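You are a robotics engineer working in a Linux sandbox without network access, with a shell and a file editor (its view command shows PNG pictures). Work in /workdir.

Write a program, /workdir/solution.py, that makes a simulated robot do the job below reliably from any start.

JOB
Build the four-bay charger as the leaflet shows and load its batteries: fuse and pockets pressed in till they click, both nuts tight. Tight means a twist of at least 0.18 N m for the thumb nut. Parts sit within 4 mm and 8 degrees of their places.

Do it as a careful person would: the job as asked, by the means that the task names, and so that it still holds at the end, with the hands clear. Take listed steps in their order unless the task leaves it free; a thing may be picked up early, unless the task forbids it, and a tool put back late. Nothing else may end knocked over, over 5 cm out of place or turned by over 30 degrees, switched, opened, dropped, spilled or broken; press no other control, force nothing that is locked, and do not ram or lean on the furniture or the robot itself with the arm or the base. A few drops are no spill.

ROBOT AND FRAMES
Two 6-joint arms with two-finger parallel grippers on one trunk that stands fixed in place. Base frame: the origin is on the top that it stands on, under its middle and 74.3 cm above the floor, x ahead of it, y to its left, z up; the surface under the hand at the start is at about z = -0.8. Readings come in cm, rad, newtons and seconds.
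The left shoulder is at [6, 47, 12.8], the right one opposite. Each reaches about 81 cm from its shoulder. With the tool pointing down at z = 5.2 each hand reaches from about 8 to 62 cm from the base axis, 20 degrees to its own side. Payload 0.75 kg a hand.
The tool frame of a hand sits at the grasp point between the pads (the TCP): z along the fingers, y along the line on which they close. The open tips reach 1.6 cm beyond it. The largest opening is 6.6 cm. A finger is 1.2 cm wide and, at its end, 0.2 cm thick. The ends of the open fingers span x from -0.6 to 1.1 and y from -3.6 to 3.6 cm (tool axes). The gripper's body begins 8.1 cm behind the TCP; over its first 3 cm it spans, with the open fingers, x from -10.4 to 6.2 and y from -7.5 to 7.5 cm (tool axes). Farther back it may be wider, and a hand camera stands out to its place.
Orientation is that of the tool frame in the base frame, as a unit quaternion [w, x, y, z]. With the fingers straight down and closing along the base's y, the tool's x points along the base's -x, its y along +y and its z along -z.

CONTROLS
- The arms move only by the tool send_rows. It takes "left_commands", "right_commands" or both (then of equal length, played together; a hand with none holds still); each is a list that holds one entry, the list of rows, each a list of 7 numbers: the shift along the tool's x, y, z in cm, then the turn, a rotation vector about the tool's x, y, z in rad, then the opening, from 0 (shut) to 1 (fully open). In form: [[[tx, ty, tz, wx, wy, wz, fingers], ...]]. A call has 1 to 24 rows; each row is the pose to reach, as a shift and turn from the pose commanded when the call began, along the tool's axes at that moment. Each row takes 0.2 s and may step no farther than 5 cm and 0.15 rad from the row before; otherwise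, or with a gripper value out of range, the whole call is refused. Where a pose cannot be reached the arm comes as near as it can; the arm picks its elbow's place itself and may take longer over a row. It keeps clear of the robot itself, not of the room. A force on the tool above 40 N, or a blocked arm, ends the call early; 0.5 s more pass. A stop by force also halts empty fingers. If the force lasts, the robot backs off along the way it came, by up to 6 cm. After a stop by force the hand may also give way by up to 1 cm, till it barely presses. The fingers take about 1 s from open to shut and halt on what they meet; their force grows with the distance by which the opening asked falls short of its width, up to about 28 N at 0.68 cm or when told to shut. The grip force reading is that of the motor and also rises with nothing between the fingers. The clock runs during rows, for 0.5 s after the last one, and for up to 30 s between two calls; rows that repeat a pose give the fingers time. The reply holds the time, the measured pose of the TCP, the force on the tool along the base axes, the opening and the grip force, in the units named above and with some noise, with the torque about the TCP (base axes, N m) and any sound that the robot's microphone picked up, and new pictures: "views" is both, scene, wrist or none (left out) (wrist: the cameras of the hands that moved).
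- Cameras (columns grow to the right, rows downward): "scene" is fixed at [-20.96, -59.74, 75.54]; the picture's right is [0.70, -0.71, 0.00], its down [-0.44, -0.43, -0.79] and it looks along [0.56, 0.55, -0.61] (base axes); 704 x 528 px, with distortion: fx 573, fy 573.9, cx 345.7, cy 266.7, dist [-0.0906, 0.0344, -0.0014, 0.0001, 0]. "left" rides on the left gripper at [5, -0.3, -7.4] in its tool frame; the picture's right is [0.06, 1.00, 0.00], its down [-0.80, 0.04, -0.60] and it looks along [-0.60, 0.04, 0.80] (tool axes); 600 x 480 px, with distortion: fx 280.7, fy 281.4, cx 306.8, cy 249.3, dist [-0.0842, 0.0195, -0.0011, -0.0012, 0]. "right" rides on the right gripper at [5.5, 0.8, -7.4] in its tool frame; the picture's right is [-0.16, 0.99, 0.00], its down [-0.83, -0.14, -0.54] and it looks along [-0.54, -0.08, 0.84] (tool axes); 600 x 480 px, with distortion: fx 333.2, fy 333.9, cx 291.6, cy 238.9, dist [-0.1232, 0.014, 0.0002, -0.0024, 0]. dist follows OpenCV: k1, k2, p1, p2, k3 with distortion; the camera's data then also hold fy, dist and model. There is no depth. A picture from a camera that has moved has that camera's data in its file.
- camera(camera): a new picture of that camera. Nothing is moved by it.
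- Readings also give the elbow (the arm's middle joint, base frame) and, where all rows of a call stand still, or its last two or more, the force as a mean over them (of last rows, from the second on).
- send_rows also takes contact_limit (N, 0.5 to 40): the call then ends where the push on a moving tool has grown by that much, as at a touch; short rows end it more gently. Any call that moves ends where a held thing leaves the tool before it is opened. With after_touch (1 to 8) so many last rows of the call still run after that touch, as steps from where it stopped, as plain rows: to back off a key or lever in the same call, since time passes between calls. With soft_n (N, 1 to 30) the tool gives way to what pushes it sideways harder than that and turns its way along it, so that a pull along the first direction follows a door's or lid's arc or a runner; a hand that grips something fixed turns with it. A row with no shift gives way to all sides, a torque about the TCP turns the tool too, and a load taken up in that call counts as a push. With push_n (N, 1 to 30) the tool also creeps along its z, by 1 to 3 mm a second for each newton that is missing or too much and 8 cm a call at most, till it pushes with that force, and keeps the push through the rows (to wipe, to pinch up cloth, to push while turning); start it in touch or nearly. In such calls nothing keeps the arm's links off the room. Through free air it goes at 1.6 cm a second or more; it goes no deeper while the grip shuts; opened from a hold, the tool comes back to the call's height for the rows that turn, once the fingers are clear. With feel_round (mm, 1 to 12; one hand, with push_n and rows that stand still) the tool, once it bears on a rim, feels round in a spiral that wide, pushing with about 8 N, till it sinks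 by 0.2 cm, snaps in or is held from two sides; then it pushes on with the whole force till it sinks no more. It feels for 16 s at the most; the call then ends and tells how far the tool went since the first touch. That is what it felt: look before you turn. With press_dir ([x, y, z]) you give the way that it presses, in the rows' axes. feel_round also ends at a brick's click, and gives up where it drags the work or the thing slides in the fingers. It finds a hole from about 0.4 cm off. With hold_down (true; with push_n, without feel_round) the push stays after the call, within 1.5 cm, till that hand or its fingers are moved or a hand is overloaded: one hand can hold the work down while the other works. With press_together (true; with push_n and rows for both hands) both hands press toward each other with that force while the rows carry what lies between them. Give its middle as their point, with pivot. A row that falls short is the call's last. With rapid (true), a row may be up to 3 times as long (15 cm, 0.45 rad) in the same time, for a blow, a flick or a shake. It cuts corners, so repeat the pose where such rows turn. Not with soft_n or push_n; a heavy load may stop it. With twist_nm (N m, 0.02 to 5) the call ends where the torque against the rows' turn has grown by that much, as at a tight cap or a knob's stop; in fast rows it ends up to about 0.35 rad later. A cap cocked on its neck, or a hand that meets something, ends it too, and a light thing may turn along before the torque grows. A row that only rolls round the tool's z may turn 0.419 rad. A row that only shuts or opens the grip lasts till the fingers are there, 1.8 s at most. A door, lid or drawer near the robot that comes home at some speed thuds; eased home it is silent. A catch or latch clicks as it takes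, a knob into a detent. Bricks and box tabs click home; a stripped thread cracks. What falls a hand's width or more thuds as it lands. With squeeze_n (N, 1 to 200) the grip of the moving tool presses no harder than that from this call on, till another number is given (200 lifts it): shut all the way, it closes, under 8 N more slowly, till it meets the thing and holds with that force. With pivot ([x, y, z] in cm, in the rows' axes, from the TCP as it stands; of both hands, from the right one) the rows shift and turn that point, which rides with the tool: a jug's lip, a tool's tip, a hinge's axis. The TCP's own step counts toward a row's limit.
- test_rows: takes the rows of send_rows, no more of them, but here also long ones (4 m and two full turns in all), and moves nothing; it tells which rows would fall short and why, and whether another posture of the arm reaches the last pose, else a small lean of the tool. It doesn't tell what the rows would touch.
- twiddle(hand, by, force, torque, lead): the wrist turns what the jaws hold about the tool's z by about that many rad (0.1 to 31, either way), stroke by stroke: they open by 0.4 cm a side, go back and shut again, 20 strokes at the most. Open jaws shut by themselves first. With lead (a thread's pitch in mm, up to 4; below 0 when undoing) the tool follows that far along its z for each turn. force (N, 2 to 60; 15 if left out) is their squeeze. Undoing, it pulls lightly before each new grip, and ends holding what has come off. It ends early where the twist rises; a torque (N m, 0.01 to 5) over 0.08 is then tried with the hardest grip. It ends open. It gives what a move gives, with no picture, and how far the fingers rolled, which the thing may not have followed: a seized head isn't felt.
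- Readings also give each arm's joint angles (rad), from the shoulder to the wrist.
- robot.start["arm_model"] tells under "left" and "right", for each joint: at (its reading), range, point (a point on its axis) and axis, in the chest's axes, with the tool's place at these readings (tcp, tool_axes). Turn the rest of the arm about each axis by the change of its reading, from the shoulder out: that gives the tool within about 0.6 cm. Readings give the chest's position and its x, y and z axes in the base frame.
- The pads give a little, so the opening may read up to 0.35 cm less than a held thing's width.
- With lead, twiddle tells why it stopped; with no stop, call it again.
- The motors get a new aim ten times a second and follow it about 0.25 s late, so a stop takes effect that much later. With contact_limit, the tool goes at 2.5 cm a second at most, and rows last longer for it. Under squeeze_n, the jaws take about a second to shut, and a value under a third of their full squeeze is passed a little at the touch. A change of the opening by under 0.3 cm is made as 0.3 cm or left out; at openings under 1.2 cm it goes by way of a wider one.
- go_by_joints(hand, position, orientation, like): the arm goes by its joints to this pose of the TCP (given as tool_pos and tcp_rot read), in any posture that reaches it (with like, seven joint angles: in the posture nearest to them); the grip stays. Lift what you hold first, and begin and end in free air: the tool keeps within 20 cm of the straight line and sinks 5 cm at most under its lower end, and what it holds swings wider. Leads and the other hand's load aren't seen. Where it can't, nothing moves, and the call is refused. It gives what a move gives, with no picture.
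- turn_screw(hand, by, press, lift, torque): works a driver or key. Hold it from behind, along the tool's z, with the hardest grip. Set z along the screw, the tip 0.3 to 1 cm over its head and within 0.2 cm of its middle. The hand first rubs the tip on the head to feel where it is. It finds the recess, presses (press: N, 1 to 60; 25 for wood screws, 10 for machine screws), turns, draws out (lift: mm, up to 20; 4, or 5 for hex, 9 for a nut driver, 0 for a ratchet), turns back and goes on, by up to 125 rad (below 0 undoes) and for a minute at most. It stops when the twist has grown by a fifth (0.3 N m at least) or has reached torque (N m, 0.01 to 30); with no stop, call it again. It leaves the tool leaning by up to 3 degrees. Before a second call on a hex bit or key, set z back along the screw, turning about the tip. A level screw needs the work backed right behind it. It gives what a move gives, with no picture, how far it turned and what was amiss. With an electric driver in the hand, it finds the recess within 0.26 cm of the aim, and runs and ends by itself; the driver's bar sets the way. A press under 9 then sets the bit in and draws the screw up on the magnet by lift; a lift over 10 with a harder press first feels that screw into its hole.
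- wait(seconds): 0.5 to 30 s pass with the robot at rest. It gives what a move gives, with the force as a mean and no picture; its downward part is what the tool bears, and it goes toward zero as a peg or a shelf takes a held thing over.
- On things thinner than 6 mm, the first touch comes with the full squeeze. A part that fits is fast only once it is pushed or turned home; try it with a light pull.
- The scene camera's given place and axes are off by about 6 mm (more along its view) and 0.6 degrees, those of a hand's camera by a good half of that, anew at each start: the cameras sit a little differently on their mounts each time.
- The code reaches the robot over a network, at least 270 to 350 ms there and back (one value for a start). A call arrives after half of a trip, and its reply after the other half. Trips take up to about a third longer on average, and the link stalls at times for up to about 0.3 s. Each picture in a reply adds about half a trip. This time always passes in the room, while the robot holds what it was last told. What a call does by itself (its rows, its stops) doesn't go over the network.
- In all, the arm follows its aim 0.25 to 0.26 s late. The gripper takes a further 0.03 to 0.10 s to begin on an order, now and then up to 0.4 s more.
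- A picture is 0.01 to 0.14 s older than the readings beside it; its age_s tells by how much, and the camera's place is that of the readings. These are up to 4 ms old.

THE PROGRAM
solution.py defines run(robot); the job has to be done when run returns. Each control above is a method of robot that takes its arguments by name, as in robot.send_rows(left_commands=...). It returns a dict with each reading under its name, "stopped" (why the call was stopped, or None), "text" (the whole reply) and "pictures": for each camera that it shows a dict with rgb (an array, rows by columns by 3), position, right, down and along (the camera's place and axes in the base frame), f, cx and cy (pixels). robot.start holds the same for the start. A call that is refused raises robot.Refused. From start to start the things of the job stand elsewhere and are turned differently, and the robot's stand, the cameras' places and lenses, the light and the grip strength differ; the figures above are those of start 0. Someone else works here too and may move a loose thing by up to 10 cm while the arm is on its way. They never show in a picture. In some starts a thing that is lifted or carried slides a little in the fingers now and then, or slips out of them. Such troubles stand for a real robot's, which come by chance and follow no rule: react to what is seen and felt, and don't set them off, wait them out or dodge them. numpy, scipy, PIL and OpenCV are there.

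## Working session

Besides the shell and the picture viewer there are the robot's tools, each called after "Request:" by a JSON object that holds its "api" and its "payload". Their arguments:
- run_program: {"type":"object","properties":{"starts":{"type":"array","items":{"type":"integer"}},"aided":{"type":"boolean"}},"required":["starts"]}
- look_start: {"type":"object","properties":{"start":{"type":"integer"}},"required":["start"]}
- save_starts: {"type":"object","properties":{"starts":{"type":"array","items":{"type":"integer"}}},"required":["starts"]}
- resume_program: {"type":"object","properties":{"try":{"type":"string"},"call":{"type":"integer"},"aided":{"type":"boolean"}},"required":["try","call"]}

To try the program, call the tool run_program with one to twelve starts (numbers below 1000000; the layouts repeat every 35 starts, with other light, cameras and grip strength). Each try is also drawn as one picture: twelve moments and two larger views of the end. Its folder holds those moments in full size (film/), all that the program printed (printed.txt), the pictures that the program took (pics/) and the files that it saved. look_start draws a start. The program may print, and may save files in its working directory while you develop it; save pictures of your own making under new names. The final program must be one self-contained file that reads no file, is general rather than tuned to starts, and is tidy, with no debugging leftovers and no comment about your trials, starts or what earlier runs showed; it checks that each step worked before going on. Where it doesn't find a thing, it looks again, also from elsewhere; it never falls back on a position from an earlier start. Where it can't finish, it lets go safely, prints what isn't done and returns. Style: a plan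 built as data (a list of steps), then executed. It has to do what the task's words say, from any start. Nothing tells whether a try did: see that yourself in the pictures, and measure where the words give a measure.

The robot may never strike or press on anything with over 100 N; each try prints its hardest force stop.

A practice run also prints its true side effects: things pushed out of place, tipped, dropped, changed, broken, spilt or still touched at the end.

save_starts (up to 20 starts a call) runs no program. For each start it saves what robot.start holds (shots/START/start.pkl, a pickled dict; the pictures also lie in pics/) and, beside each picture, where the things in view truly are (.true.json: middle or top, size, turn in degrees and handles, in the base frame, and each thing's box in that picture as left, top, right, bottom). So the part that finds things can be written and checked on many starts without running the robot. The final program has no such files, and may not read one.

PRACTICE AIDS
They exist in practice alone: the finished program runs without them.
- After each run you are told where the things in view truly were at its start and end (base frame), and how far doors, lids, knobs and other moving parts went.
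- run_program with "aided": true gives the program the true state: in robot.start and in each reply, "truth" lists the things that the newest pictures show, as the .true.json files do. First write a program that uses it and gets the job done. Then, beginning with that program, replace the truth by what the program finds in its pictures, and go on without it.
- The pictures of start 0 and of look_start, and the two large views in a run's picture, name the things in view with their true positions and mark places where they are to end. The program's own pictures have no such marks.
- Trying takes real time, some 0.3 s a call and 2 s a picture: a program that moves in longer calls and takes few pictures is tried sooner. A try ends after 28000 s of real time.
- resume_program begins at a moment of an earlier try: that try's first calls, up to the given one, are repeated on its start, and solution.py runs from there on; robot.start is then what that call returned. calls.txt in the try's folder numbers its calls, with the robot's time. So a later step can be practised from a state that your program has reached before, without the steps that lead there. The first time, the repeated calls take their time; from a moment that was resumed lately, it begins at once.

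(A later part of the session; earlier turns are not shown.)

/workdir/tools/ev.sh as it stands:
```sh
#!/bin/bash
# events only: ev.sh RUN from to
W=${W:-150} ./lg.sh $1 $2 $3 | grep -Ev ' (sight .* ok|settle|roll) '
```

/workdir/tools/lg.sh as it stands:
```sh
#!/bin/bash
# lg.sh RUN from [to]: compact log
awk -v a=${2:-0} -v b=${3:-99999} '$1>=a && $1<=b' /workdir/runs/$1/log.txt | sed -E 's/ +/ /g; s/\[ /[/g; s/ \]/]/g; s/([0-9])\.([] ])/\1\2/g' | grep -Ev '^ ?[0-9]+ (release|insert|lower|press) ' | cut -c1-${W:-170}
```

```bash
cd /workdir && cat src/j_world.py src/l_survey.py
```

```text
# --------------------------------------------------------------------------
# The things on the bench
# --------------------------------------------------------------------------

FEET_MARGIN = 0.8    # cm that the robot keeps off the tall parts of its own body at the least
LEAFLET_LEAN = 30 * DEG
UNMAPPED = [(80, 0, 60, 300, 0, 34), (90, 0, 50, 300, 0, 200), (35, -90, 70, 56, 0, 24)]
RESTING = spread((0.25, 0.25, 0.1), (0.5, 0.5, 3))    # how well a thing that has just been found is known
SHOVED = spread((0.4, 0.4, 0), (0, 0, 2))             # and the work, after it may have been pushed
RACKS = {CARD: (CARD_RACK, 3.6, 0), PACK: (PACK_RACK, 4.6, QUARTER)}    # rack, pitch of its slots, turn in a slot


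class Thing:
    def __init__(self, kind, belief):
        self.kind, self.belief = kind, belief
        self.found = self.fast = self.fitted = False
        self.frame = Frame(belief, belief.table, np.eye(4), np.zeros((6, 6)))

    @property
    def pose(self):
        return self.frame.pose

    @property
    def body(self):
        return Body(self.kind.model, self.pose, self.belief.size)

    @property
    def boxes(self):
        return boxes_at(self.pose, self.kind.middles * self.belief.size, self.kind.halves * self.belief.size)


def nearest_twin(thing, where):
    """Of the poses that look like the given one, the one that is least turned from the thing's."""
    return min(where @ thing.kind.twins, key=lambda twin: norm(between(thing.pose, twin)[3:]))


class World:
    KIT = {CHASSIS: 1, COVER: 1, PACK: 4, PACK_RACK: 1, CARD: 4, CARD_RACK: 1, SUPPLY: 1, POCKET: 4, FAN: 1,
           CAPACITOR: 1, FUSE: 1, NUT: 2, HOLDER: 1, STUD: 2}

    def __init__(self, rig):
        self.rig, self.belief = rig, rig.belief
        self.things = [Thing(kind, self.belief) for kind, count in self.KIT.items() for _ in range(count)]
        self.chassis, self.cover = self.things[:2]
        self.terrain = None
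        self.feet = np.vstack([upright_boxes(np.eye(4), TRUNK)]
                              + [upright_boxes(pose(arm.chain.shoulder * (1, 1, 0)), ARM_FOOT) for arm in rig.arms])

    @property
    def floor(self):
        return self.belief.table.pose[2, 3]

    @property
    def work(self):
        """What shows of the charger."""
        return self.cover if self.cover.fitted else self.chassis

    @property
    def shapeless(self):
        """What stands about and has no model."""
        return Clutter([self.feet], terrain=self.terrain)

    def bodies(self, *but):
        return [thing.body for thing in self.things if thing.found and thing not in but]

    def clutter(self, arm=None, but=None, reserved=()):
        """What is in the way; with an arm given, the other arm too.  Before the bench is mapped, all that is low."""
        others = [other.balls(other.joints.true) for other in self.rig.arms if arm and other is not arm]
        boxes = [self.feet + FEET_MARGIN * (self.feet[:, 5:6] > 1.5) * np.eye(16)[6]]
        boxes += [ball_boxes(balls) for balls in (*others, *reserved)]
        if not self.terrain:
            return Clutter(boxes + [upright_boxes(np.eye(4), UNMAPPED)], 10.0)
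        boxes += [thing.boxes for thing in self.things if thing.found and thing is not but]
        return Clutter(boxes, self.floor, self.terrain)

    def map_terrain(self, views):
        """Maps what is neither a known thing nor the robot.  What reaches to the back is a leaning leaflet."""
        cells = Terrain.CELLS
        heights = carve(views, self.bodies(), cells, self.floor) - 1.5
        solid = ndimage.median_filter(heights, 3) > 3
        behind = np.cumsum(np.cumprod(solid[::-1], 0)[::-1], 0) * (np.abs(cells[..., 1]) < 58)
        leaflet = ndimage.maximum_filter(behind, (7, 1)) > 0
        heights = np.where(leaflet, np.minimum(heights, behind / math.tan(LEAFLET_LEAN)), heights)
        ground = np.concatenate([cells, np.full_like(cells, (self.floor + 0.5, 0))], -1)
        known = Clutter([thing.boxes for thing in self.things if thing.found]).gaps(ground)
        heights[(known < np.where(behind > 0, 1.0, 1.8)) | (heights < 1)] = 0
        heights[(Clutter([self.feet]).gaps(ground) < 2.5) | ((cells[..., 0] < 18) & (heights > 12))] = 0
        patches, _ = ndimage.label(heights > 0)
        heights[np.bincount(patches.ravel())[patches] < 4] = 0
        heights[-1] = 40
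        self.terrain = Terrain(heights, self.floor)

    def sight(self, view, thing, least, fewest):
        """Fits a thing to a view; the filter learns from the fit if it is good.  Returns the fit or None."""
        belief, arm = self.belief, view.arm
        relative, jacobian = belief.relation(arm.camera, thing.frame)
        jacobian = np.vstack([jacobian, np.eye(1, Belief.ROOM)])
        guess, radius = Body(thing.kind.model, relative, belief.size), thing.kind.model.radius
        others = [body.seen_from(arm.camera.pose) for body in self.bodies(thing) + view.other_fingers]
        others = view.fingers + nearby(guess, others)
        slack = np.diag([0.012] * 3 + [0.012 / radius] * 3 + [0.025 / radius]) ** 2
        result = fit(view.picture, guess, 2 * jacobian @ belief.covariance @ jacobian.T + slack, others, rivals=4)
        if result.match < least or result.points < fewest:
            return None
        belief.learn(jacobian, *result.told(guess, slack))
        return result

    def calibrate(self, views, least):
        """Learns the errors of the arms and the place of the work from those of the views that show it."""
        stands = [(arm.joints.read, arm.joints.load) for arm in self.rig.arms]
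        corners = self.chassis.body.points(CHASSIS.middles)
        shares = [np.mean(view.window.margins(carry(inverse(view.pose), corners)) > 0) for view in views]
        waiting, used = [views[k] for k in np.argsort(shares)[::-1] if shares[k] > 0.4], []
        for view in waiting * 2:
            view.arm.stand(view.angles, view.load)
            if view not in used and self.sight(view, self.work, least, 150):
                used.append(view)
        for arm, stand in zip(self.rig.arms, stands):
            arm.stand(*stand)
        return used

    def spot_chassis(self, views):
        """Finds the chassis before the arms are calibrated, in one view at a time."""
        middle = np.array([[28.0, y, 0.0] for y in (-10, 0, 10, 20)])
        for view in sorted(views, key=lambda one: -one.window.margins(carry(inverse(one.pose), middle)).sum()):
            for score, where in USUAL_RESTS[CHASSIS].candidates([view], BENCH, self.floor, self.belief.size, 1):
                guess = Body(CHASSIS.model, where, self.belief.size).seen_from(view.pose)
                if score > 0.45 and fit(view.picture, guess, np.pad(spread(1.2, 3), (0, 1)), view.fingers).match > 0.6:
                    self.chassis.frame.put(self.belief.table, where, spread((2, 2, 0), (0, 0, 4)))
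                    self.chassis.found = self.chassis.fitted = True
                    return
        raise Trouble("the chassis is not to be seen")

    def place_studs(self):
        for stud, place in zip(self.missing(STUD), STUDS):
            where = self.chassis.pose @ pose(np.append(place, PLATE + COVER_TOP) * self.belief.size)
            stud.frame.put(self.chassis.frame, where, spread((0.12, 0.12, 0.03), 0))
            stud.found = stud.fitted = True

    def lose(self, thing):
        """The thing is not where it was thought to be; that place is kept as a hint."""
        thing.frame.attach(self.belief.table)
        thing.found = False

    def fallen(self, thing, views, spots):
        """Where a thing that may lie in any way could be, with its middle near one of the spots."""
        kind, size, bodies = thing.kind, self.belief.size, self.bodies(thing)
        traces = [Traces(view, bodies + view.other_fingers, self.shapeless) for view in views]
        return [scrutinise(kind, where, size, witnesses(Body(kind.model, where, size), views, bodies, 6), self.floor)
                for where in hunt(kind, size, traces, spots, self.floor, 4)]

    def study(self, thing, views, guesses):
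        """Finds out how a thing sits, which may be raised or tilted."""
        witnessed = witnesses(thing.body, views, self.bodies(thing), 5)
        finds = [examine(thing.kind, where, self.belief.size, witnessed[::order], level)
                 for where in guesses for order, level in ((1, True), (1, False), (-1, False))]
        if views and all(find.score < SURE for find in finds):
            finds += self.fallen(thing, views, thing.body.points(thing.kind.shell))
        best = max(finds, key=lambda find: find.score)
        if best.score > DOUBTFUL:
            thing.frame.put(thing.frame.parent, nearest_twin(thing, best.pose), spread(0.1, 1.5))
        return best.score > DOUBTFUL

    def follow_work(self, views, corners):
        """Finds the chassis, or the cover on it, after it has been moved; what is fitted goes along."""
        top, size = self.work, self.belief.size
        loose = [thing.body for thing in self.things if thing.found and not thing.fitted]
        for _, where in USUAL_RESTS[top.kind].candidates(views, corners, top.pose[2, 3], size, 3):
            find = examine(top.kind, where, size, witnesses(Body(top.kind.model, where, size), views, loose, 5))
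            if find.score > DOUBTFUL:
                moved = nearest_twin(top, find.pose) @ inverse(top.pose)
                slid = nudge(between(self.chassis.pose, moved @ self.chassis.pose) * (1, 1, 0, 0, 0, 1))
                self.chassis.frame.put(self.belief.table, self.chassis.pose @ slid, SHOVED)
                return

    def perches(self, kind, corners):
        """Points within the corners at which the middle of a thing could be that rests on something."""
        grid = np.stack(np.meshgrid(*(np.arange(low, high, 0.6) for low, high in np.transpose(corners)),
                                    self.floor + np.arange(0.4, 17, 0.6)), -1).reshape(-1, 3)
        known = Clutter([thing.boxes for thing in self.things if thing.found], self.floor)
        grid = grid[known.gaps(dots(grid) + (0, 0, 0, kind.model.radius)) < 0.3]
        return grid[self.shapeless.gaps(dots(grid)) > 0.3]

    def missing(self, kind):
        return [thing for thing in self.things if thing.kind is kind and not thing.found]

    def taken(self, kind, where, sure=False):
        """Whether a thing at that pose would stand in something else; one that is surely seen may be in the work."""
        hosts = {thing.kind for thing in self.things if sure and thing.fitted} - {kind} | set(RACKS.get(kind, ())[:1])
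        boxes = [self.feet] + [thing.boxes for thing in self.things if thing.found and thing.kind not in hosts]
        core = carry(where, (0.6 * kind.shell + 0.4 * kind.model.middle) * self.belief.size)
        return Clutter(boxes).gaps(dots(core)).min() < 0

    def rack_places(self, kind, slots):
        """The poses of a thing that stands in its rack, so many pitches from the middle."""
        rack_kind, pitch, turn = RACKS.get(kind, (None, 0, 0))
        return [rack.pose @ pose(np.array([slot * pitch, 0, RACK_FLOOR]) * self.belief.size, rot(turn * Z))
                for rack in self.present(rack_kind) for slot in slots]

    def in_slot(self, thing):
        return any(norm((place - thing.pose)[:3, 3]) < 0.7 for place in self.rack_places(thing.kind, SLOTS))

    def guesses(self, rest, views, corners):
        """Poses worth trying for a thing: in and between the slots of its rack, then what looks like it from above."""
        yield from self.rack_places(rest.kind, (*SLOTS, -1, 0, 1))
        for _, where in rest.candidates(views, corners, self.floor, self.belief.size, 200):
            yield where

    def present(self, kind):
        return [thing for thing in self.things if thing.kind is kind and thing.found]

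    def usual_finds(self, kind, views, corners):
        """Where the missing things of a kind could be, if they lie in their usual way."""
        size, rest, wanted, finds = self.belief.size, USUAL_RESTS[kind], len(self.missing(kind)), []
        for where in self.guesses(rest, views, corners):
            sure = [Body(kind.model, find.pose, size) for find in finds if find.score > SURE]
            if len(sure) >= wanted or len(finds) >= wanted + 10:
                break
            body = Body(kind.model, where, size)
            if self.taken(kind, where) or any(norm(body.middle - other.middle) < 1.5 for other in sure):
                continue
            witnessed = witnesses(body, views, self.bodies(), 5)
            find = examine(kind, where, size, witnessed)
            if find.score > DOUBTFUL / 2 and rest.yaws[-1] > math.pi:
                other = examine(kind, swung(Body(kind.model, find.pose, size), math.pi * Z), size, witnessed)
                find = max(find, other, key=lambda one: one.score)
            finds.append(find)
        return finds

    def accept(self, finds, views, least=DOUBTFUL):
        """Takes the best of the finds for the missing things."""
        packs = set(self.present(PACK))
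        for find in sorted(finds, key=lambda one: -one.score):
            if find.score > least and not self.taken(find.kind, find.pose, find.score > SURE):
                for thing in self.missing(find.kind)[:1]:
                    thing.frame.put(self.belief.table, find.pose, RESTING)
                    thing.found = True
                    self.terrain = self.terrain and self.terrain.without(thing.boxes)
        for pack in set(self.present(PACK)) - packs:
            self.read_label(pack, views)

    def read_label(self, pack, views):
        """Settles which way a pack's label faces; returns whether that is as it was thought."""
        witnessed, about = witnesses(pack.body, views, self.bodies(pack), 16), turned(math.pi * Z)
        front, back = (label_evidence(Body(PACK.model, where, self.belief.size), witnessed)
                       for where in (pack.pose, pack.pose @ about))
        if back > front:
            pack.frame.relabel(about)
        return front >= back
# --------------------------------------------------------------------------
# Looking round the bench
# --------------------------------------------------------------------------

class Lookout:
    """Moves the hand cameras about to find things."""

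    def __init__(self, world):
        self.world, self.rig = world, world.rig

    def park(self, arm):
        home = HOME - 0.1 * np.sign(arm.chain.shoulder[1]) * np.eye(6)[0]
        if stride(arm.joints.true, home) > 6:
            arm.travel(home, self.world.clutter(arm, arm.held))

    def go(self, arm, angles):
        self.park(self.rig.other(arm))
        arm.travel(angles, self.world.clutter(arm, arm.held))

    def tour(self, arm, points, distances, count):
        """Views of the points from several sides."""
        self.park(self.rig.other(arm))
        window = Window(arm, arm.fingers_seen(FULL_OPENING))
        return self.visit(arm, covering_views(arm, window, points, distances, self.world.clutter(arm), count))

    def visit(self, arm, stops):
        arm.opening, views = FULL_OPENING, []
        for angles in stops:
            try:
                arm.travel(angles, self.world.clutter(arm))
                views.append(arm.look())
            except Trouble as trouble:
                print(f"One view is left out: {trouble}.")
        return views

    def look_across(self, arm, thing, count, reserved=()):
        """Low views of a thing's broad side, from outside the balls that are reserved for the other arm."""
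        window, model = Window(arm, arm.fingers_seen(FULL_OPENING)), thing.kind.model
        points = thing.body.points(self.rig.random.choice(thing.kind.shell, 16))
        across = thing.pose[:3, np.argmin((model.high - model.low)[:2])] * (not thing.kind.round)
        return self.visit(arm, side_views(arm, window, points, across, self.world.clutter(arm, None, reserved),
                                          self.world.clutter(arm, thing), count))

    def sweep(self, count):
        """Views of the whole bench."""
        views = []
        for arm in self.rig.free_arms:
            ys = range(-6, 70, 4) if arm.side == "left" else range(-54, 8, 4)
            points = [(x, y, 2.0) for x in range(0, 68, 4) for y in ys if x > 15 or not 37 < abs(y) < 58]
            views += self.tour(arm, np.array(points), (25, 40), count)
        return views

    def nearest_arm(self, spot):
        return min(self.rig.free_arms, key=lambda arm: norm(arm.chain.shoulder - spot) + 0.3 * norm(arm.tool.pose[:3, 3] - spot))

    def look_about(self, spot):
        """Views of the bench round a spot, and the corners of that area."""
        corners = np.clip(spot[:2] + [[-16], [16]], *BENCH)
        points = [(x, y, 2.0) for x, y in itertools.product(*np.linspace(corners[0] + 4, corners[1] - 4, 7).T)]
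        return self.tour(self.nearest_arm(spot), np.array(points), (22, 32), 7), corners

    def study(self, thing, guesses):
        """Looks at a thing from several sides; returns whether it is found near one of the guesses."""
        arm, points, views = self.nearest_arm(thing.body.middle), thing.body.points(thing.kind.shell), []
        if len(self.rig.free_arms) == 2:
            views = self.tour(arm, points, np.array([13, 20]) + thing.body.radius, 2)
        return self.world.study(thing, views + self.look_across(arm, thing, 5 - len(views)), guesses)

    def find_work(self):
        world = self.world
        views, corners = self.look_about(world.chassis.body.middle)
        world.chassis.frame.loosen(SHOVED)
        if len(world.calibrate(views, 0.52)) < 2:
            world.follow_work(views, corners)
            world.calibrate(views, 0.45)

    def find(self, kind, hint, least):
        """Looks for a missing thing: about the hint, then all over the bench, then about the likeliest spots."""
        world, missing, spots = self.world, self.world.missing(kind), [None] if hint is None else [hint, None]
        while spots and not any(thing.found for thing in missing):
            spot = spots.pop(0)
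            views, corners = (self.sweep(12), BENCH) if spot is None else self.look_about(spot)
            finds = world.usual_finds(kind, views, corners)
            finds += world.fallen(missing[0], views, world.perches(kind, corners))
            world.accept(finds, views, least)
            if spot is None:
                places = np.array([find.pose[:3, 3] for find in finds])
                spots += list(distinct(places, np.array([find.score for find in finds]), np.eye(3) / 10, 2))

    def survey(self):
        """Calibrates the arms on the chassis, finds the parts and maps what else stands about."""
        world, belief = self.world, self.rig.belief
        views = self.sweep(15)
        world.spot_chassis(views)
        for arm in self.rig.arms[::-1]:
            views += self.tour(arm, world.chassis.body.points(CHASSIS.middles), (22, 40), 5)
        unknown = belief.covariance.copy()
        world.calibrate(views, 0.58)
        belief.covariance = 0.3 * unknown
        world.calibrate(views, 0.58)
        world.place_studs()
        for kinds in ([COVER, CARD_RACK, PACK_RACK], [PACK, CARD], [HOLDER, SUPPLY, FAN, CAPACITOR, FUSE, POCKET, NUT]):
            world.accept([find for kind in kinds for find in world.usual_finds(kind, views, BENCH)], views)
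        world.map_terrain(views)
```

```bash
cd /workdir && cat src/k_grips.py; cd tools; ./ev.sh 041_start37 1150 1400
```

```text
# --------------------------------------------------------------------------
# Choosing grips, and places to set a thing down for a new grip
# --------------------------------------------------------------------------

PINCH = np.array([0.28, 0.0, 1.35])    # the point between the fingertips, in the tool's frame
BACK_OFF = 5.0                         # cm along the fingers from where a thing is looked at to its grip
STEEPEST = 72 * DEG                    # how far the fingers may lean from the vertical

# Where the fingertips may pinch: point, closing axis, width, and how unwelcome that grip is.
PINCH_SITES = {
    CARD: [((0, 0, 2.8), X, 0.8, 0), ((0, 0, 3.3), X, 0.8, 0.4), ((0, 0, 0.6), X, 0.7, 2)]
    + [((x, 0, 0.6), Y, 4.6, 3) for x in (-0.25, 0, 0.25)] + [((0, y, 2.4), X, 0.16, 2) for y in (-1.8, 1.8)]
    + [((x, 0, z), Y, 4.6, 6) for x in (-0.3, 0.3) for z in (2.0, 3.2)],
    SUPPLY: [((x, 0, 2.1), Y, 4.0, abs(x) / 2) for x in (-2.8, -1.5, 0, 1.5, 2.8)]
    + [((x, 0, 1.7), Z, 3.4, 1) for x in (-2.5, 0, 2.5)],
    FAN: [((0, 0, 2.8), Y, 4.0, 0), ((0, 0, 3.1), X, 1.2, 0.5), ((0, 0, 2.0), X, 1.2, 2)]
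    + [((x, 0, 2.0), axis, 4.0, 1.5) for x in (-0.2, 0.2) for axis in (Y, Z)],
    CAPACITOR: [((0, 0, 2.5), X, 2.0, 0), ((0, 0, 1.7), X, 2.0, 1.5), ((0, 0, 1.75), Z, 3.5, 3)],
    FUSE: [((0, y, 2.4), X, 0.84, 1.6 * y ** 2) for y in (-1.0, -0.6, 0, 0.6, 1.0)]
    + [((x, y, 1.69), Z, 3.38, 0) for x in (-0.3, 0.3) for y in (-0.5, 0.5)]
    + [((x, 0, 2.4), Y, 2.9, 0) for x in (-0.3, 0.3)],
    COVER: [((0, 0, 6.2), Y, 1.23, 0)],
    NUT: [((0, 0, 0.8), X, 2.33, 0), ((0, 0, 1.15), X, 2.33, 1.5), ((0, 0, 0.8), Z, 1.6, 3)],
    POCKET: [((x, 0, 2.2), Y, 2.27, abs(x) / 2) for x in (-2.4, -1.6, -0.8, 0, 0.8, 1.6, 2.4)]
    + [((x, 0, 1.715), Z, 3.43, abs(x) / 8) for x in (-2.0, -1.0, 0, 1.0, 2.0)],
    PACK: [((0, 0, 5.7), Y, 1.46, 0)] + [((0, 0, z), X, 5.9, 4) for z in (2.5, 3.7, 5.0)]
    + [((x, 0, z), Y, 1.46, 3) for x in (-1.6, 1.6) for z in (1.5, 3.7, 5.7)],
}


@dataclass
class Move:
    """One carry: the arm, the tool's pose in the thing's frame, the width held, and where the thing goes."""
    arm: Arm
    grip: np.ndarray
    width: float
    target: np.ndarray
    cost: float
    final: bool


class Grips:
    """All the grips on a kind of thing."""

    def __init__(self, kind, size, arm):
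        own, found = Clutter([boxes_at(np.eye(4), kind.middles * size, kind.halves * size)]), []
        for point, axis, width, cost in PINCH_SITES[kind]:
            start = X if abs(axis[2]) > 0.9 else -Z
            for closing, pitch in itertools.product((axis, -axis), np.arange(0, 360, 7.5) * DEG):
                along = rot(axis * pitch) @ start
                grip = pose(np.array(point) * size, np.stack([np.cross(closing, along), closing, along], 1))
                found.append((grip @ pose(-PINCH * (kind is not NUT, 1, 1)), width * size, cost))
        found = [(twin @ grip, width, cost) for grip, width, cost in found
                 if own.gaps(placed_balls(grip, arm.hand_balls(width + 0.8))).min() > 0.1
                 for twin in kind.twins[:6 if kind.round else 1]]
        self.poses, self.widths, self.costs = (np.array(column) for column in zip(*found))

    def add(self, grip, width):
        self.poses = np.concatenate([self.poses, [grip]])
        self.widths, self.costs = np.append(self.widths, width), np.append(self.costs, np.inf)


def stances(kind):
    """The poses, for size 1, in which a thing stands on a floor, each with the slope at which it would tip."""
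    found = []
    for turn in FACES_DOWN[:1] if kind is COVER else FACES_DOWN:
        corners = (kind.model.corners - kind.model.middle) @ rot(turn).T
        height = -corners[:, 2].min()
        sole = corners[corners[:, 2] < 0.05 - height, :2]
        found.append((pose(height * Z, rot(turn)) @ pose(-kind.model.middle),
                      max(min(sole.max(0).min(), -sole.min(0).max()) / height, 0.17 * kind.round)))
    return found


class Planner:
    """Finds the next carry that brings a thing toward its seat."""

    HOPELESS = 20

    def __init__(self, world, thing, shunned=()):
        self.world, self.thing, self.arms = world, thing, world.rig.arms
        self.grips = Grips(thing.kind, world.belief.size, self.arms[0])
        self.clutter = world.clutter(but=thing)
        self.beside = Clutter([self.clutter.boxes], terrain=self.clutter.terrain)
        holders = np.array([arm.held is thing for arm in self.arms])
        if holders.any():
            self.grips.add(inverse(thing.frame.local.value), self.arms[holders.argmax()].width)
            self.taking = np.where(holders[:, None] & np.isinf(self.grips.costs), 0.0, np.inf)
        else:
            sunk = max(world.floor - thing.body.points(thing.kind.model.corners)[:, 2].min(), 0)
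            self.taking = self.costs(shifted(thing.pose, sunk * Z)[None], 3.0)[:, 0] + self.grips.costs
        for move in shunned:
            self.taking[self.arms.index(move.arm)] += 1.5 * (np.abs(self.grips.poses - move.grip).max((1, 2)) < 0.3)

    def costs(self, places, lift, wanted=None, steepest=STEEPEST):
        """How awkward each grip is for each arm (arm x place x grip); infinite where it cannot be done."""
        tools = places[:, None] @ self.grips.poses
        tilts = np.arccos(np.clip(-tools[..., 2, 2], -1, 1))
        costs, daring = np.full((2, *tilts.shape), np.inf), 0.25 * self.world.terrain.doubt
        for number, arm in enumerate(self.arms):
            place, grip = np.nonzero((tilts < steepest) & (True if wanted is None else np.isfinite(wanted[number])))
            at = tools[place, grip]
            angles = arm.chain.solve(np.array([at, at @ pose(-BACK_OFF * Z), shifted(at, lift * Z)]))
            room = arm.chain.room(angles - arm.joints.offset.value).min(0)
            swing = np.abs(angles - angles[0]).max((0, 2))
            for width in np.unique(self.grips.widths):
                some = np.flatnonzero((room > 0.08) & (swing < 0.6) & (np.abs(angles[0, :, 3]) < 2.0)
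                                      & (self.grips.widths[grip] == width))
                hand = arm.hand_balls(min(width + 0.9, FULL_OPENING))
                balls = np.concatenate([placed_balls(at[some], hand), arm.limb_balls(angles[0, some])], 1)
                spare = ((self.clutter.gaps(balls) + 0.05 + daring) / (0.12 + 0.25 * balls[..., 3])).min(1)
                some, spare = some[spare > 1], spare[spare > 1]
                clear = (arm.gaps(angles[1:, some], self.clutter, width + 0.9, loaded=False) > 0.3 - daring).all(0)
                some, spare = some[clear], spare[clear]
                balls = placed_balls(at[some], hand)
                cramping, crowding = self.cramping(balls), 0.3 / np.clip(self.beside.gaps(balls).min(1), 0.25, 1.2)
                costs[number, place[some], grip[some]] = (
                    (tilts[place[some], grip[some]] / (45 * DEG)) ** 2 + 1.5 / np.minimum(spare, 2.4)
                    + 0.1 / np.minimum(room[some], 0.4) + swing[some] + 0.2 * angles[0, some, 3] ** 2
                    + (norm(at[some, :3, 3] - arm.chain.shoulder) / 70) ** 4 + crowding - 0.25
                    + (cramping if wanted is None else np.where(cramping > 0, np.inf, 0)))
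        return costs

    def move(self, totals, places, final=False):
        """The cheapest carry with a grip that the robot will take."""
        while True:
            arm, place, grip = np.unravel_index(np.argmin(totals), totals.shape)
            move = Move(self.arms[arm], self.grips.poses[grip], self.grips.widths[grip], places[place],
                        totals[arm, place, grip], final)
            tool = self.thing.pose @ move.grip
            cramped = self.cramping(placed_balls(tool, move.arm.hand_balls(FULL_OPENING))) > 0
            if np.isinf(move.cost) or move.arm.held or not cramped or move.arm.may_reach(tool):
                return move
            totals[arm, :, grip] = self.taking[arm, grip] = np.inf

    def cramping(self, balls):
        """By how much the balls are nearer than 4 cm to the robot's feet."""
        return Clutter.FAR - Clutter([self.world.feet]).gaps(balls + (0, 0, 0, 4 - Clutter.FAR)).min(-1)

    def stopovers(self, count):
        """Random poses in which the thing stands on a free part of the bench, and how unwelcome they are."""
        kind, size, random = self.thing.kind, self.world.belief.size, self.world.rig.random
        steady = [(pose(where[:3, 3] * size, where[:3, :3]), slope) for where, slope in stances(kind) if slope > 0.16]
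        chosen = random.integers(len(steady), size=8 * count)
        floors = np.tile(pose(self.world.floor * Z), (len(chosen), 1, 1))
        floors[:, :2, 3] = random.uniform((8, -36), (52, 50), (len(chosen), 2))
        floors[:, :3, :3] = spins(2, random.uniform(0, 2 * math.pi, len(chosen)))
        places, slopes = floors @ np.array([steady[k][0] for k in chosen]), np.array([steady[k][1] for k in chosen])
        free = self.beside.gaps(placed_balls(places, dots(kind.shell * size))).min(1) > 2.5
        costs = 0.3 / slopes + norm((places - self.thing.pose)[:, :3, 3]) / 80
        return places[free][:count], costs[free][:count]

    def detour(self, onward):
        """The best carry to a stopover; where no grip leads on, it had best stand upright in the middle."""
        places, wobbles = self.stopovers(900)
        setting = self.taking[:, None] + self.costs(places, 3.0, self.taking) + wobbles[:, None]
        remaining = self.HOPELESS + norm(places[:, :2, 3] - (25, 0)) / 5 + 4 * (1 - places[:, 2, 2])
        useful = np.isfinite(setting).any((0, 2))
        leading_on = (onward[:, None] + self.costs(places[useful], 3.0, onward)).min((0, 2))
        remaining[useful] = np.minimum(remaining[useful], leading_on)
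        return self.move(setting + remaining[:, None], places)

    def plan(self, seats, lift, steepest):
        """The first carry of the best way to one of the seats; failing that, a carry to a more open place."""
        seating = 1.5 * self.costs(seats, lift, steepest=steepest)
        best = self.move(self.taking[:, None] + seating, seats, final=True)
        for enough in (9, 14, 16, self.HOPELESS, self.HOPELESS):
            if best.cost > enough and np.isfinite(seating).any() and np.isfinite(self.taking).any():
                best = min(best, self.detour(seating.min(1) + self.grips.costs), key=lambda move: move.cost)
        return best


1150 push (30,) {} [-1.4 -0 -1 0.9 1.3 0] F[0 0 3] w2.11
1154 check [0 0 0 -0 -0 -0] F[0 1 -4] w3.31
1154 STEP 15
1154 CARRY pack right final from [23 -38] tilt 15 15 w1.38 cost 3.6
1160 grasp [-0.2 0 0.1 -0 0.1 -0] w1.34
1182 dip 1.49 [0.7 -0.9 15.3 -0.4 -0.5 0.3] F[-2 -3 -1] w1.34
1190 check [-0.6 -0.8 0.2 -1.5 0.2 0.6] F[1 0 -4] w3.34
1190 STEP 16
1190 CARRY pack right final from [30 -44] tilt 0 0 w1.38 cost 3.2
1198 grasp [0.1 -0 -0.2 -0 0.2 -0] w1.34
1199 >> send_rows stopped in row 6 (right hand): the held thing left the tool; the commanded pose is now the measured one
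1199 !! The pack: it slipped in the fingers.
1216 search 0.64 [30 -44 3] [0 0 -1] T[-1 -2 -6] t0 | 0.64 [30 -44 3] [0 0 -1] T[-2 -1 -6] t0
1216 CARRY pack right via [21 -26] from [30 -44] tilt 38 52 w5.57 cost 19.8
1223 grasp [0.3 -0 1 -0 0.4 0] w5.57
1233 sight l cover FAIL 0.00 n0 s0.0 [0 0 0 0 0 0] T[-3 0 -1] t0
1236 dip 0.10 [-0.9 1 0.2 0.1 -0.3 0.1] F[1 1 0] w5.54
1239 CARRY pack right final from [21 -26] tilt 45 45 w5.57 cost 10.3
1248 grasp [-0.2 0 0.2 0 -0 0] w5.54
1260 sight r pack FAIL 0.40 n613 s2.5 [0 0 0 0 0 0] T[-3 0 -1] t177
1269 dip 1.67 [-0.4 -0.6 20.3 -0 -0.1 0.1] F[-3 -7 7] w5.54
1270 dip 0.35 0.08 [-0.4 -0.5 20.5 0.6 -1 0.7] F[-4 -9 9] w5.54
1271 dip 0.12 0.13 [0 -1.2 8.8 -0.4 -1.3 0.2] F[-1 -1 0] w5.54
1273 sight r pack FAIL 0.41 n506 s2.2 [0 0 0 0 0 0] T[-3 -1 0] t178
1279 check [-0.5 -1.4 -0.3 -1.6 -0.1 -0.2] F[0 2 -3] w6.55
1279 STEP 17
1279 CARRY pack right final from [33 -46] tilt 1 0 w1.38 cost 3.2
1289 grasp [0.6 0 1.3 -0 0.1 -0] w1.34
1303 dip 1.72 [-0.2 0 14.4 -0.4 -0.4 -0.1] F[-2 -3 -2] w1.34
1311 check [-0.5 0.5 -0.4 -0.1 -0 -0.1] F[-6 -8 -4] w3.34
1311 STEP 18
1311 CARRY pack right final from [26 -41] tilt 1 0 w1.38 cost 3.0
1319 grasp [0 0 0.5 -0 0.2 0] w1.34
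1334 dip 1.42 [-0.5 -0 18.5 -0.1 -0 0.1] F[0 -2 4] w1.34
1335 dip 0.35 0.08 [1.3 0.3 10.3 -0.7 -0.9 -0.2] F[-1 -3 -2] w1.34
1343 check [-0.6 -0.6 -0.7 -0.5 0.2 -0.6] F[0 0 -4] w3.34
```

```bash
cd /workdir/tools; ./ev.sh 041_start18 990 1200 | head -70; echo; ./ev.sh 041_start17 380 620 | head -90
```

```text
 996 grasp [0.4 -0 0.3 -0 0.1 -0] w2.30
 998 push (18,) {} [-0.5 -0.5 2.1 -0.5 1.6 0.3] F[0 2 2] w2.30
 999 >> send_rows heard: snap
1000 push (30,) {} [-0.8 -0.5 0.6 -2 2.3 0.1] F[1 2 1] w2.32
1004 check [-0 -0 0 0 0 -0] F[1 1 -4] w4.31
1004 STEP 14
1016 !! The pocket: no grip brings it to its seat.
1035 !! The pocket: no grip brings it to its seat.
1055 !! The pocket: no grip brings it to its seat.
1072 search 0.60 [13 33 1] [-0 1 0] | 0.60 [13 33 1] [-0 1 0] 
1114 !! The pocket: no grip brings it to its seat.
1159 !! The pocket: no grip brings it to its seat.

 381 grasp [1.5 0 -3 0 0.1 -0] w3.07
 389 dip 0.41 [1.2 3.1 -0.7 0 0.2 0.6] F[0 3 7] w3.07
 390 dip 0.30 [1.3 3 -0.8 -0.1 0.4 0.7] F[-1 5 9] w3.07
 393 CARRY fuse right final from [20 -19] tilt 52 38 w0.80 cost 6.5
 402 grasp [0.9 0 0 0 0 0] w0.75
 416 dip 1.61 [1.3 -0.7 13.3 -0.5 0.2 0.5] F[-7 -4 13] w0.74
 417 dip 0.35 0.08 [2.5 -2.1 13.2 -1 0.3 0.7] F[-2 -1 14] w0.74
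 418 dip 0.12 0.13 [3.2 -2.1 12.6 -0.9 0.2 0.9] F[-2 -1 13] w0.74
 419 dip 0.12 0.2 [3.2 -0.9 10.8 -1.1 0.7 1] F[-3 -1 13] w0.74
 420 >> send_rows the right tool went since the first touch: [-0.51, -0.18, -0.55] / stopped in row 6 (right hand): it sank and bears again, or is hel
 421 push (8,) {'feel_round': 3} [-0.7 3.9 5.3 1.2 1.3 0.2] F[0 -1 0] w0.74
 422 !! The fuse: it came down on the rim.
 424 CARRY fuse right final from [42 -27] tilt 42 45 w0.74 cost 5.9
 435 dip 1.56 [1.2 -2.3 14.2 -0.9 -0.1 0.3] F[-9 -3 18] w0.74
 436 dip 0.35 0.08 [2.6 -2.7 12.3 -0.8 0.4 0.4] F[-5 -3 17] w0.74
 437 dip 0.18 0.13 [3.4 -1.7 9 -0.6 0.7 0.8] F[-3 -1 15] w0.74
 438 dip 0.33 0.2 [3.7 -1.3 6.2 -0.5 0.9 0.9] F[-2 1 16] w0.74
 439 sight r fuse holder FAIL 0.25 n166 s2.1 [0 0 0 0 0 0] 
 439 !! The fuse: the work is not where it was.
 460 work seen in 7 T[3 -1 -11] t0
 460 CARRY fuse right final from [34 -44] tilt 19 40 w0.74 cost 7.0
 464 sight r fuse holder FAIL 0.26 n78 s1.1 [0 0 0 0 0 0] 
 464 !! The fuse: the work is not where it was.
 483 work seen in 7 T[3 -1 -11] t0
 483 CARRY fuse right final from [34 -44] tilt 19 40 w0.74 cost 8.7
 488 sight r fuse holder FAIL 0.32 n64 s1.3 [0 0 0 0 0 0] 
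 488 !! The fuse: the work is not where it was.
 508 work seen in 7 T[3 -1 -11] t0
 508 CARRY fuse right via [31 -28] from [34 -44] tilt 19 51 w0.74 cost 14.7
 515 dip 1.10 [-1.2 6.6 3.5 2.3 1.8 -0.3] F[-7 -1 34] w0.75
 516 dip 0.30 [-1.4 5 3 2.5 2 -0.1] F[-5 1 36] w0.75
 516 !! The fuse: something is in the way where it was to stand.
 518 CARRY fuse right final from [31 -27] tilt 54 37 w0.74 cost 8.1
 522 sight r fuse holder FAIL 0.22 n31 s1.3 [0 0 0 0 0 0] 
 522 !! The fuse: the work is not where it was.
 541 work seen in 7 T[3 -1 -10] t0
 541 CARRY fuse right final from [34 -44] tilt 19 36 w0.74 cost 6.5
 546 sight r fuse holder FAIL 0.00 n0 s0.0 [0 0 0 0 0 0] 
 546 !! The fuse: the work is not where it was.
 565 work seen in 7 T[3 -1 -10] t0
 565 CARRY fuse right final from [34 -44] tilt 19 32 w0.74 cost 8.2
 569 sight r fuse holder FAIL 0.26 n43 s1.7 [0 0 0 0 0 0] 
 569 !! The fuse: the work is not where it was.
 586 work seen in 6 T[3 -1 -10] t0
 586 !! The fuse: the fuse could not be fitted.
 587 CARRY fuse right final from [33 -44] tilt 19 15 w0.74 cost 3.5
 609 dip 1.47 [-0 0.5 9 -0.2 -0.3 0] F[-2 -3 5] w0.74
 612 >> send_rows heard: snap
 613 push (18,) {} [0.5 -0.1 0.9 1.3 -0.7 0.4] F[0 -1 0] w0.74
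 618 check [-0 0 0 0 0 -0] F[1 0 -4] w1.94
 618 STEP 8
 618 CARRY cover left final from [44 36] tilt 15 15 w1.16 cost 4.1
```

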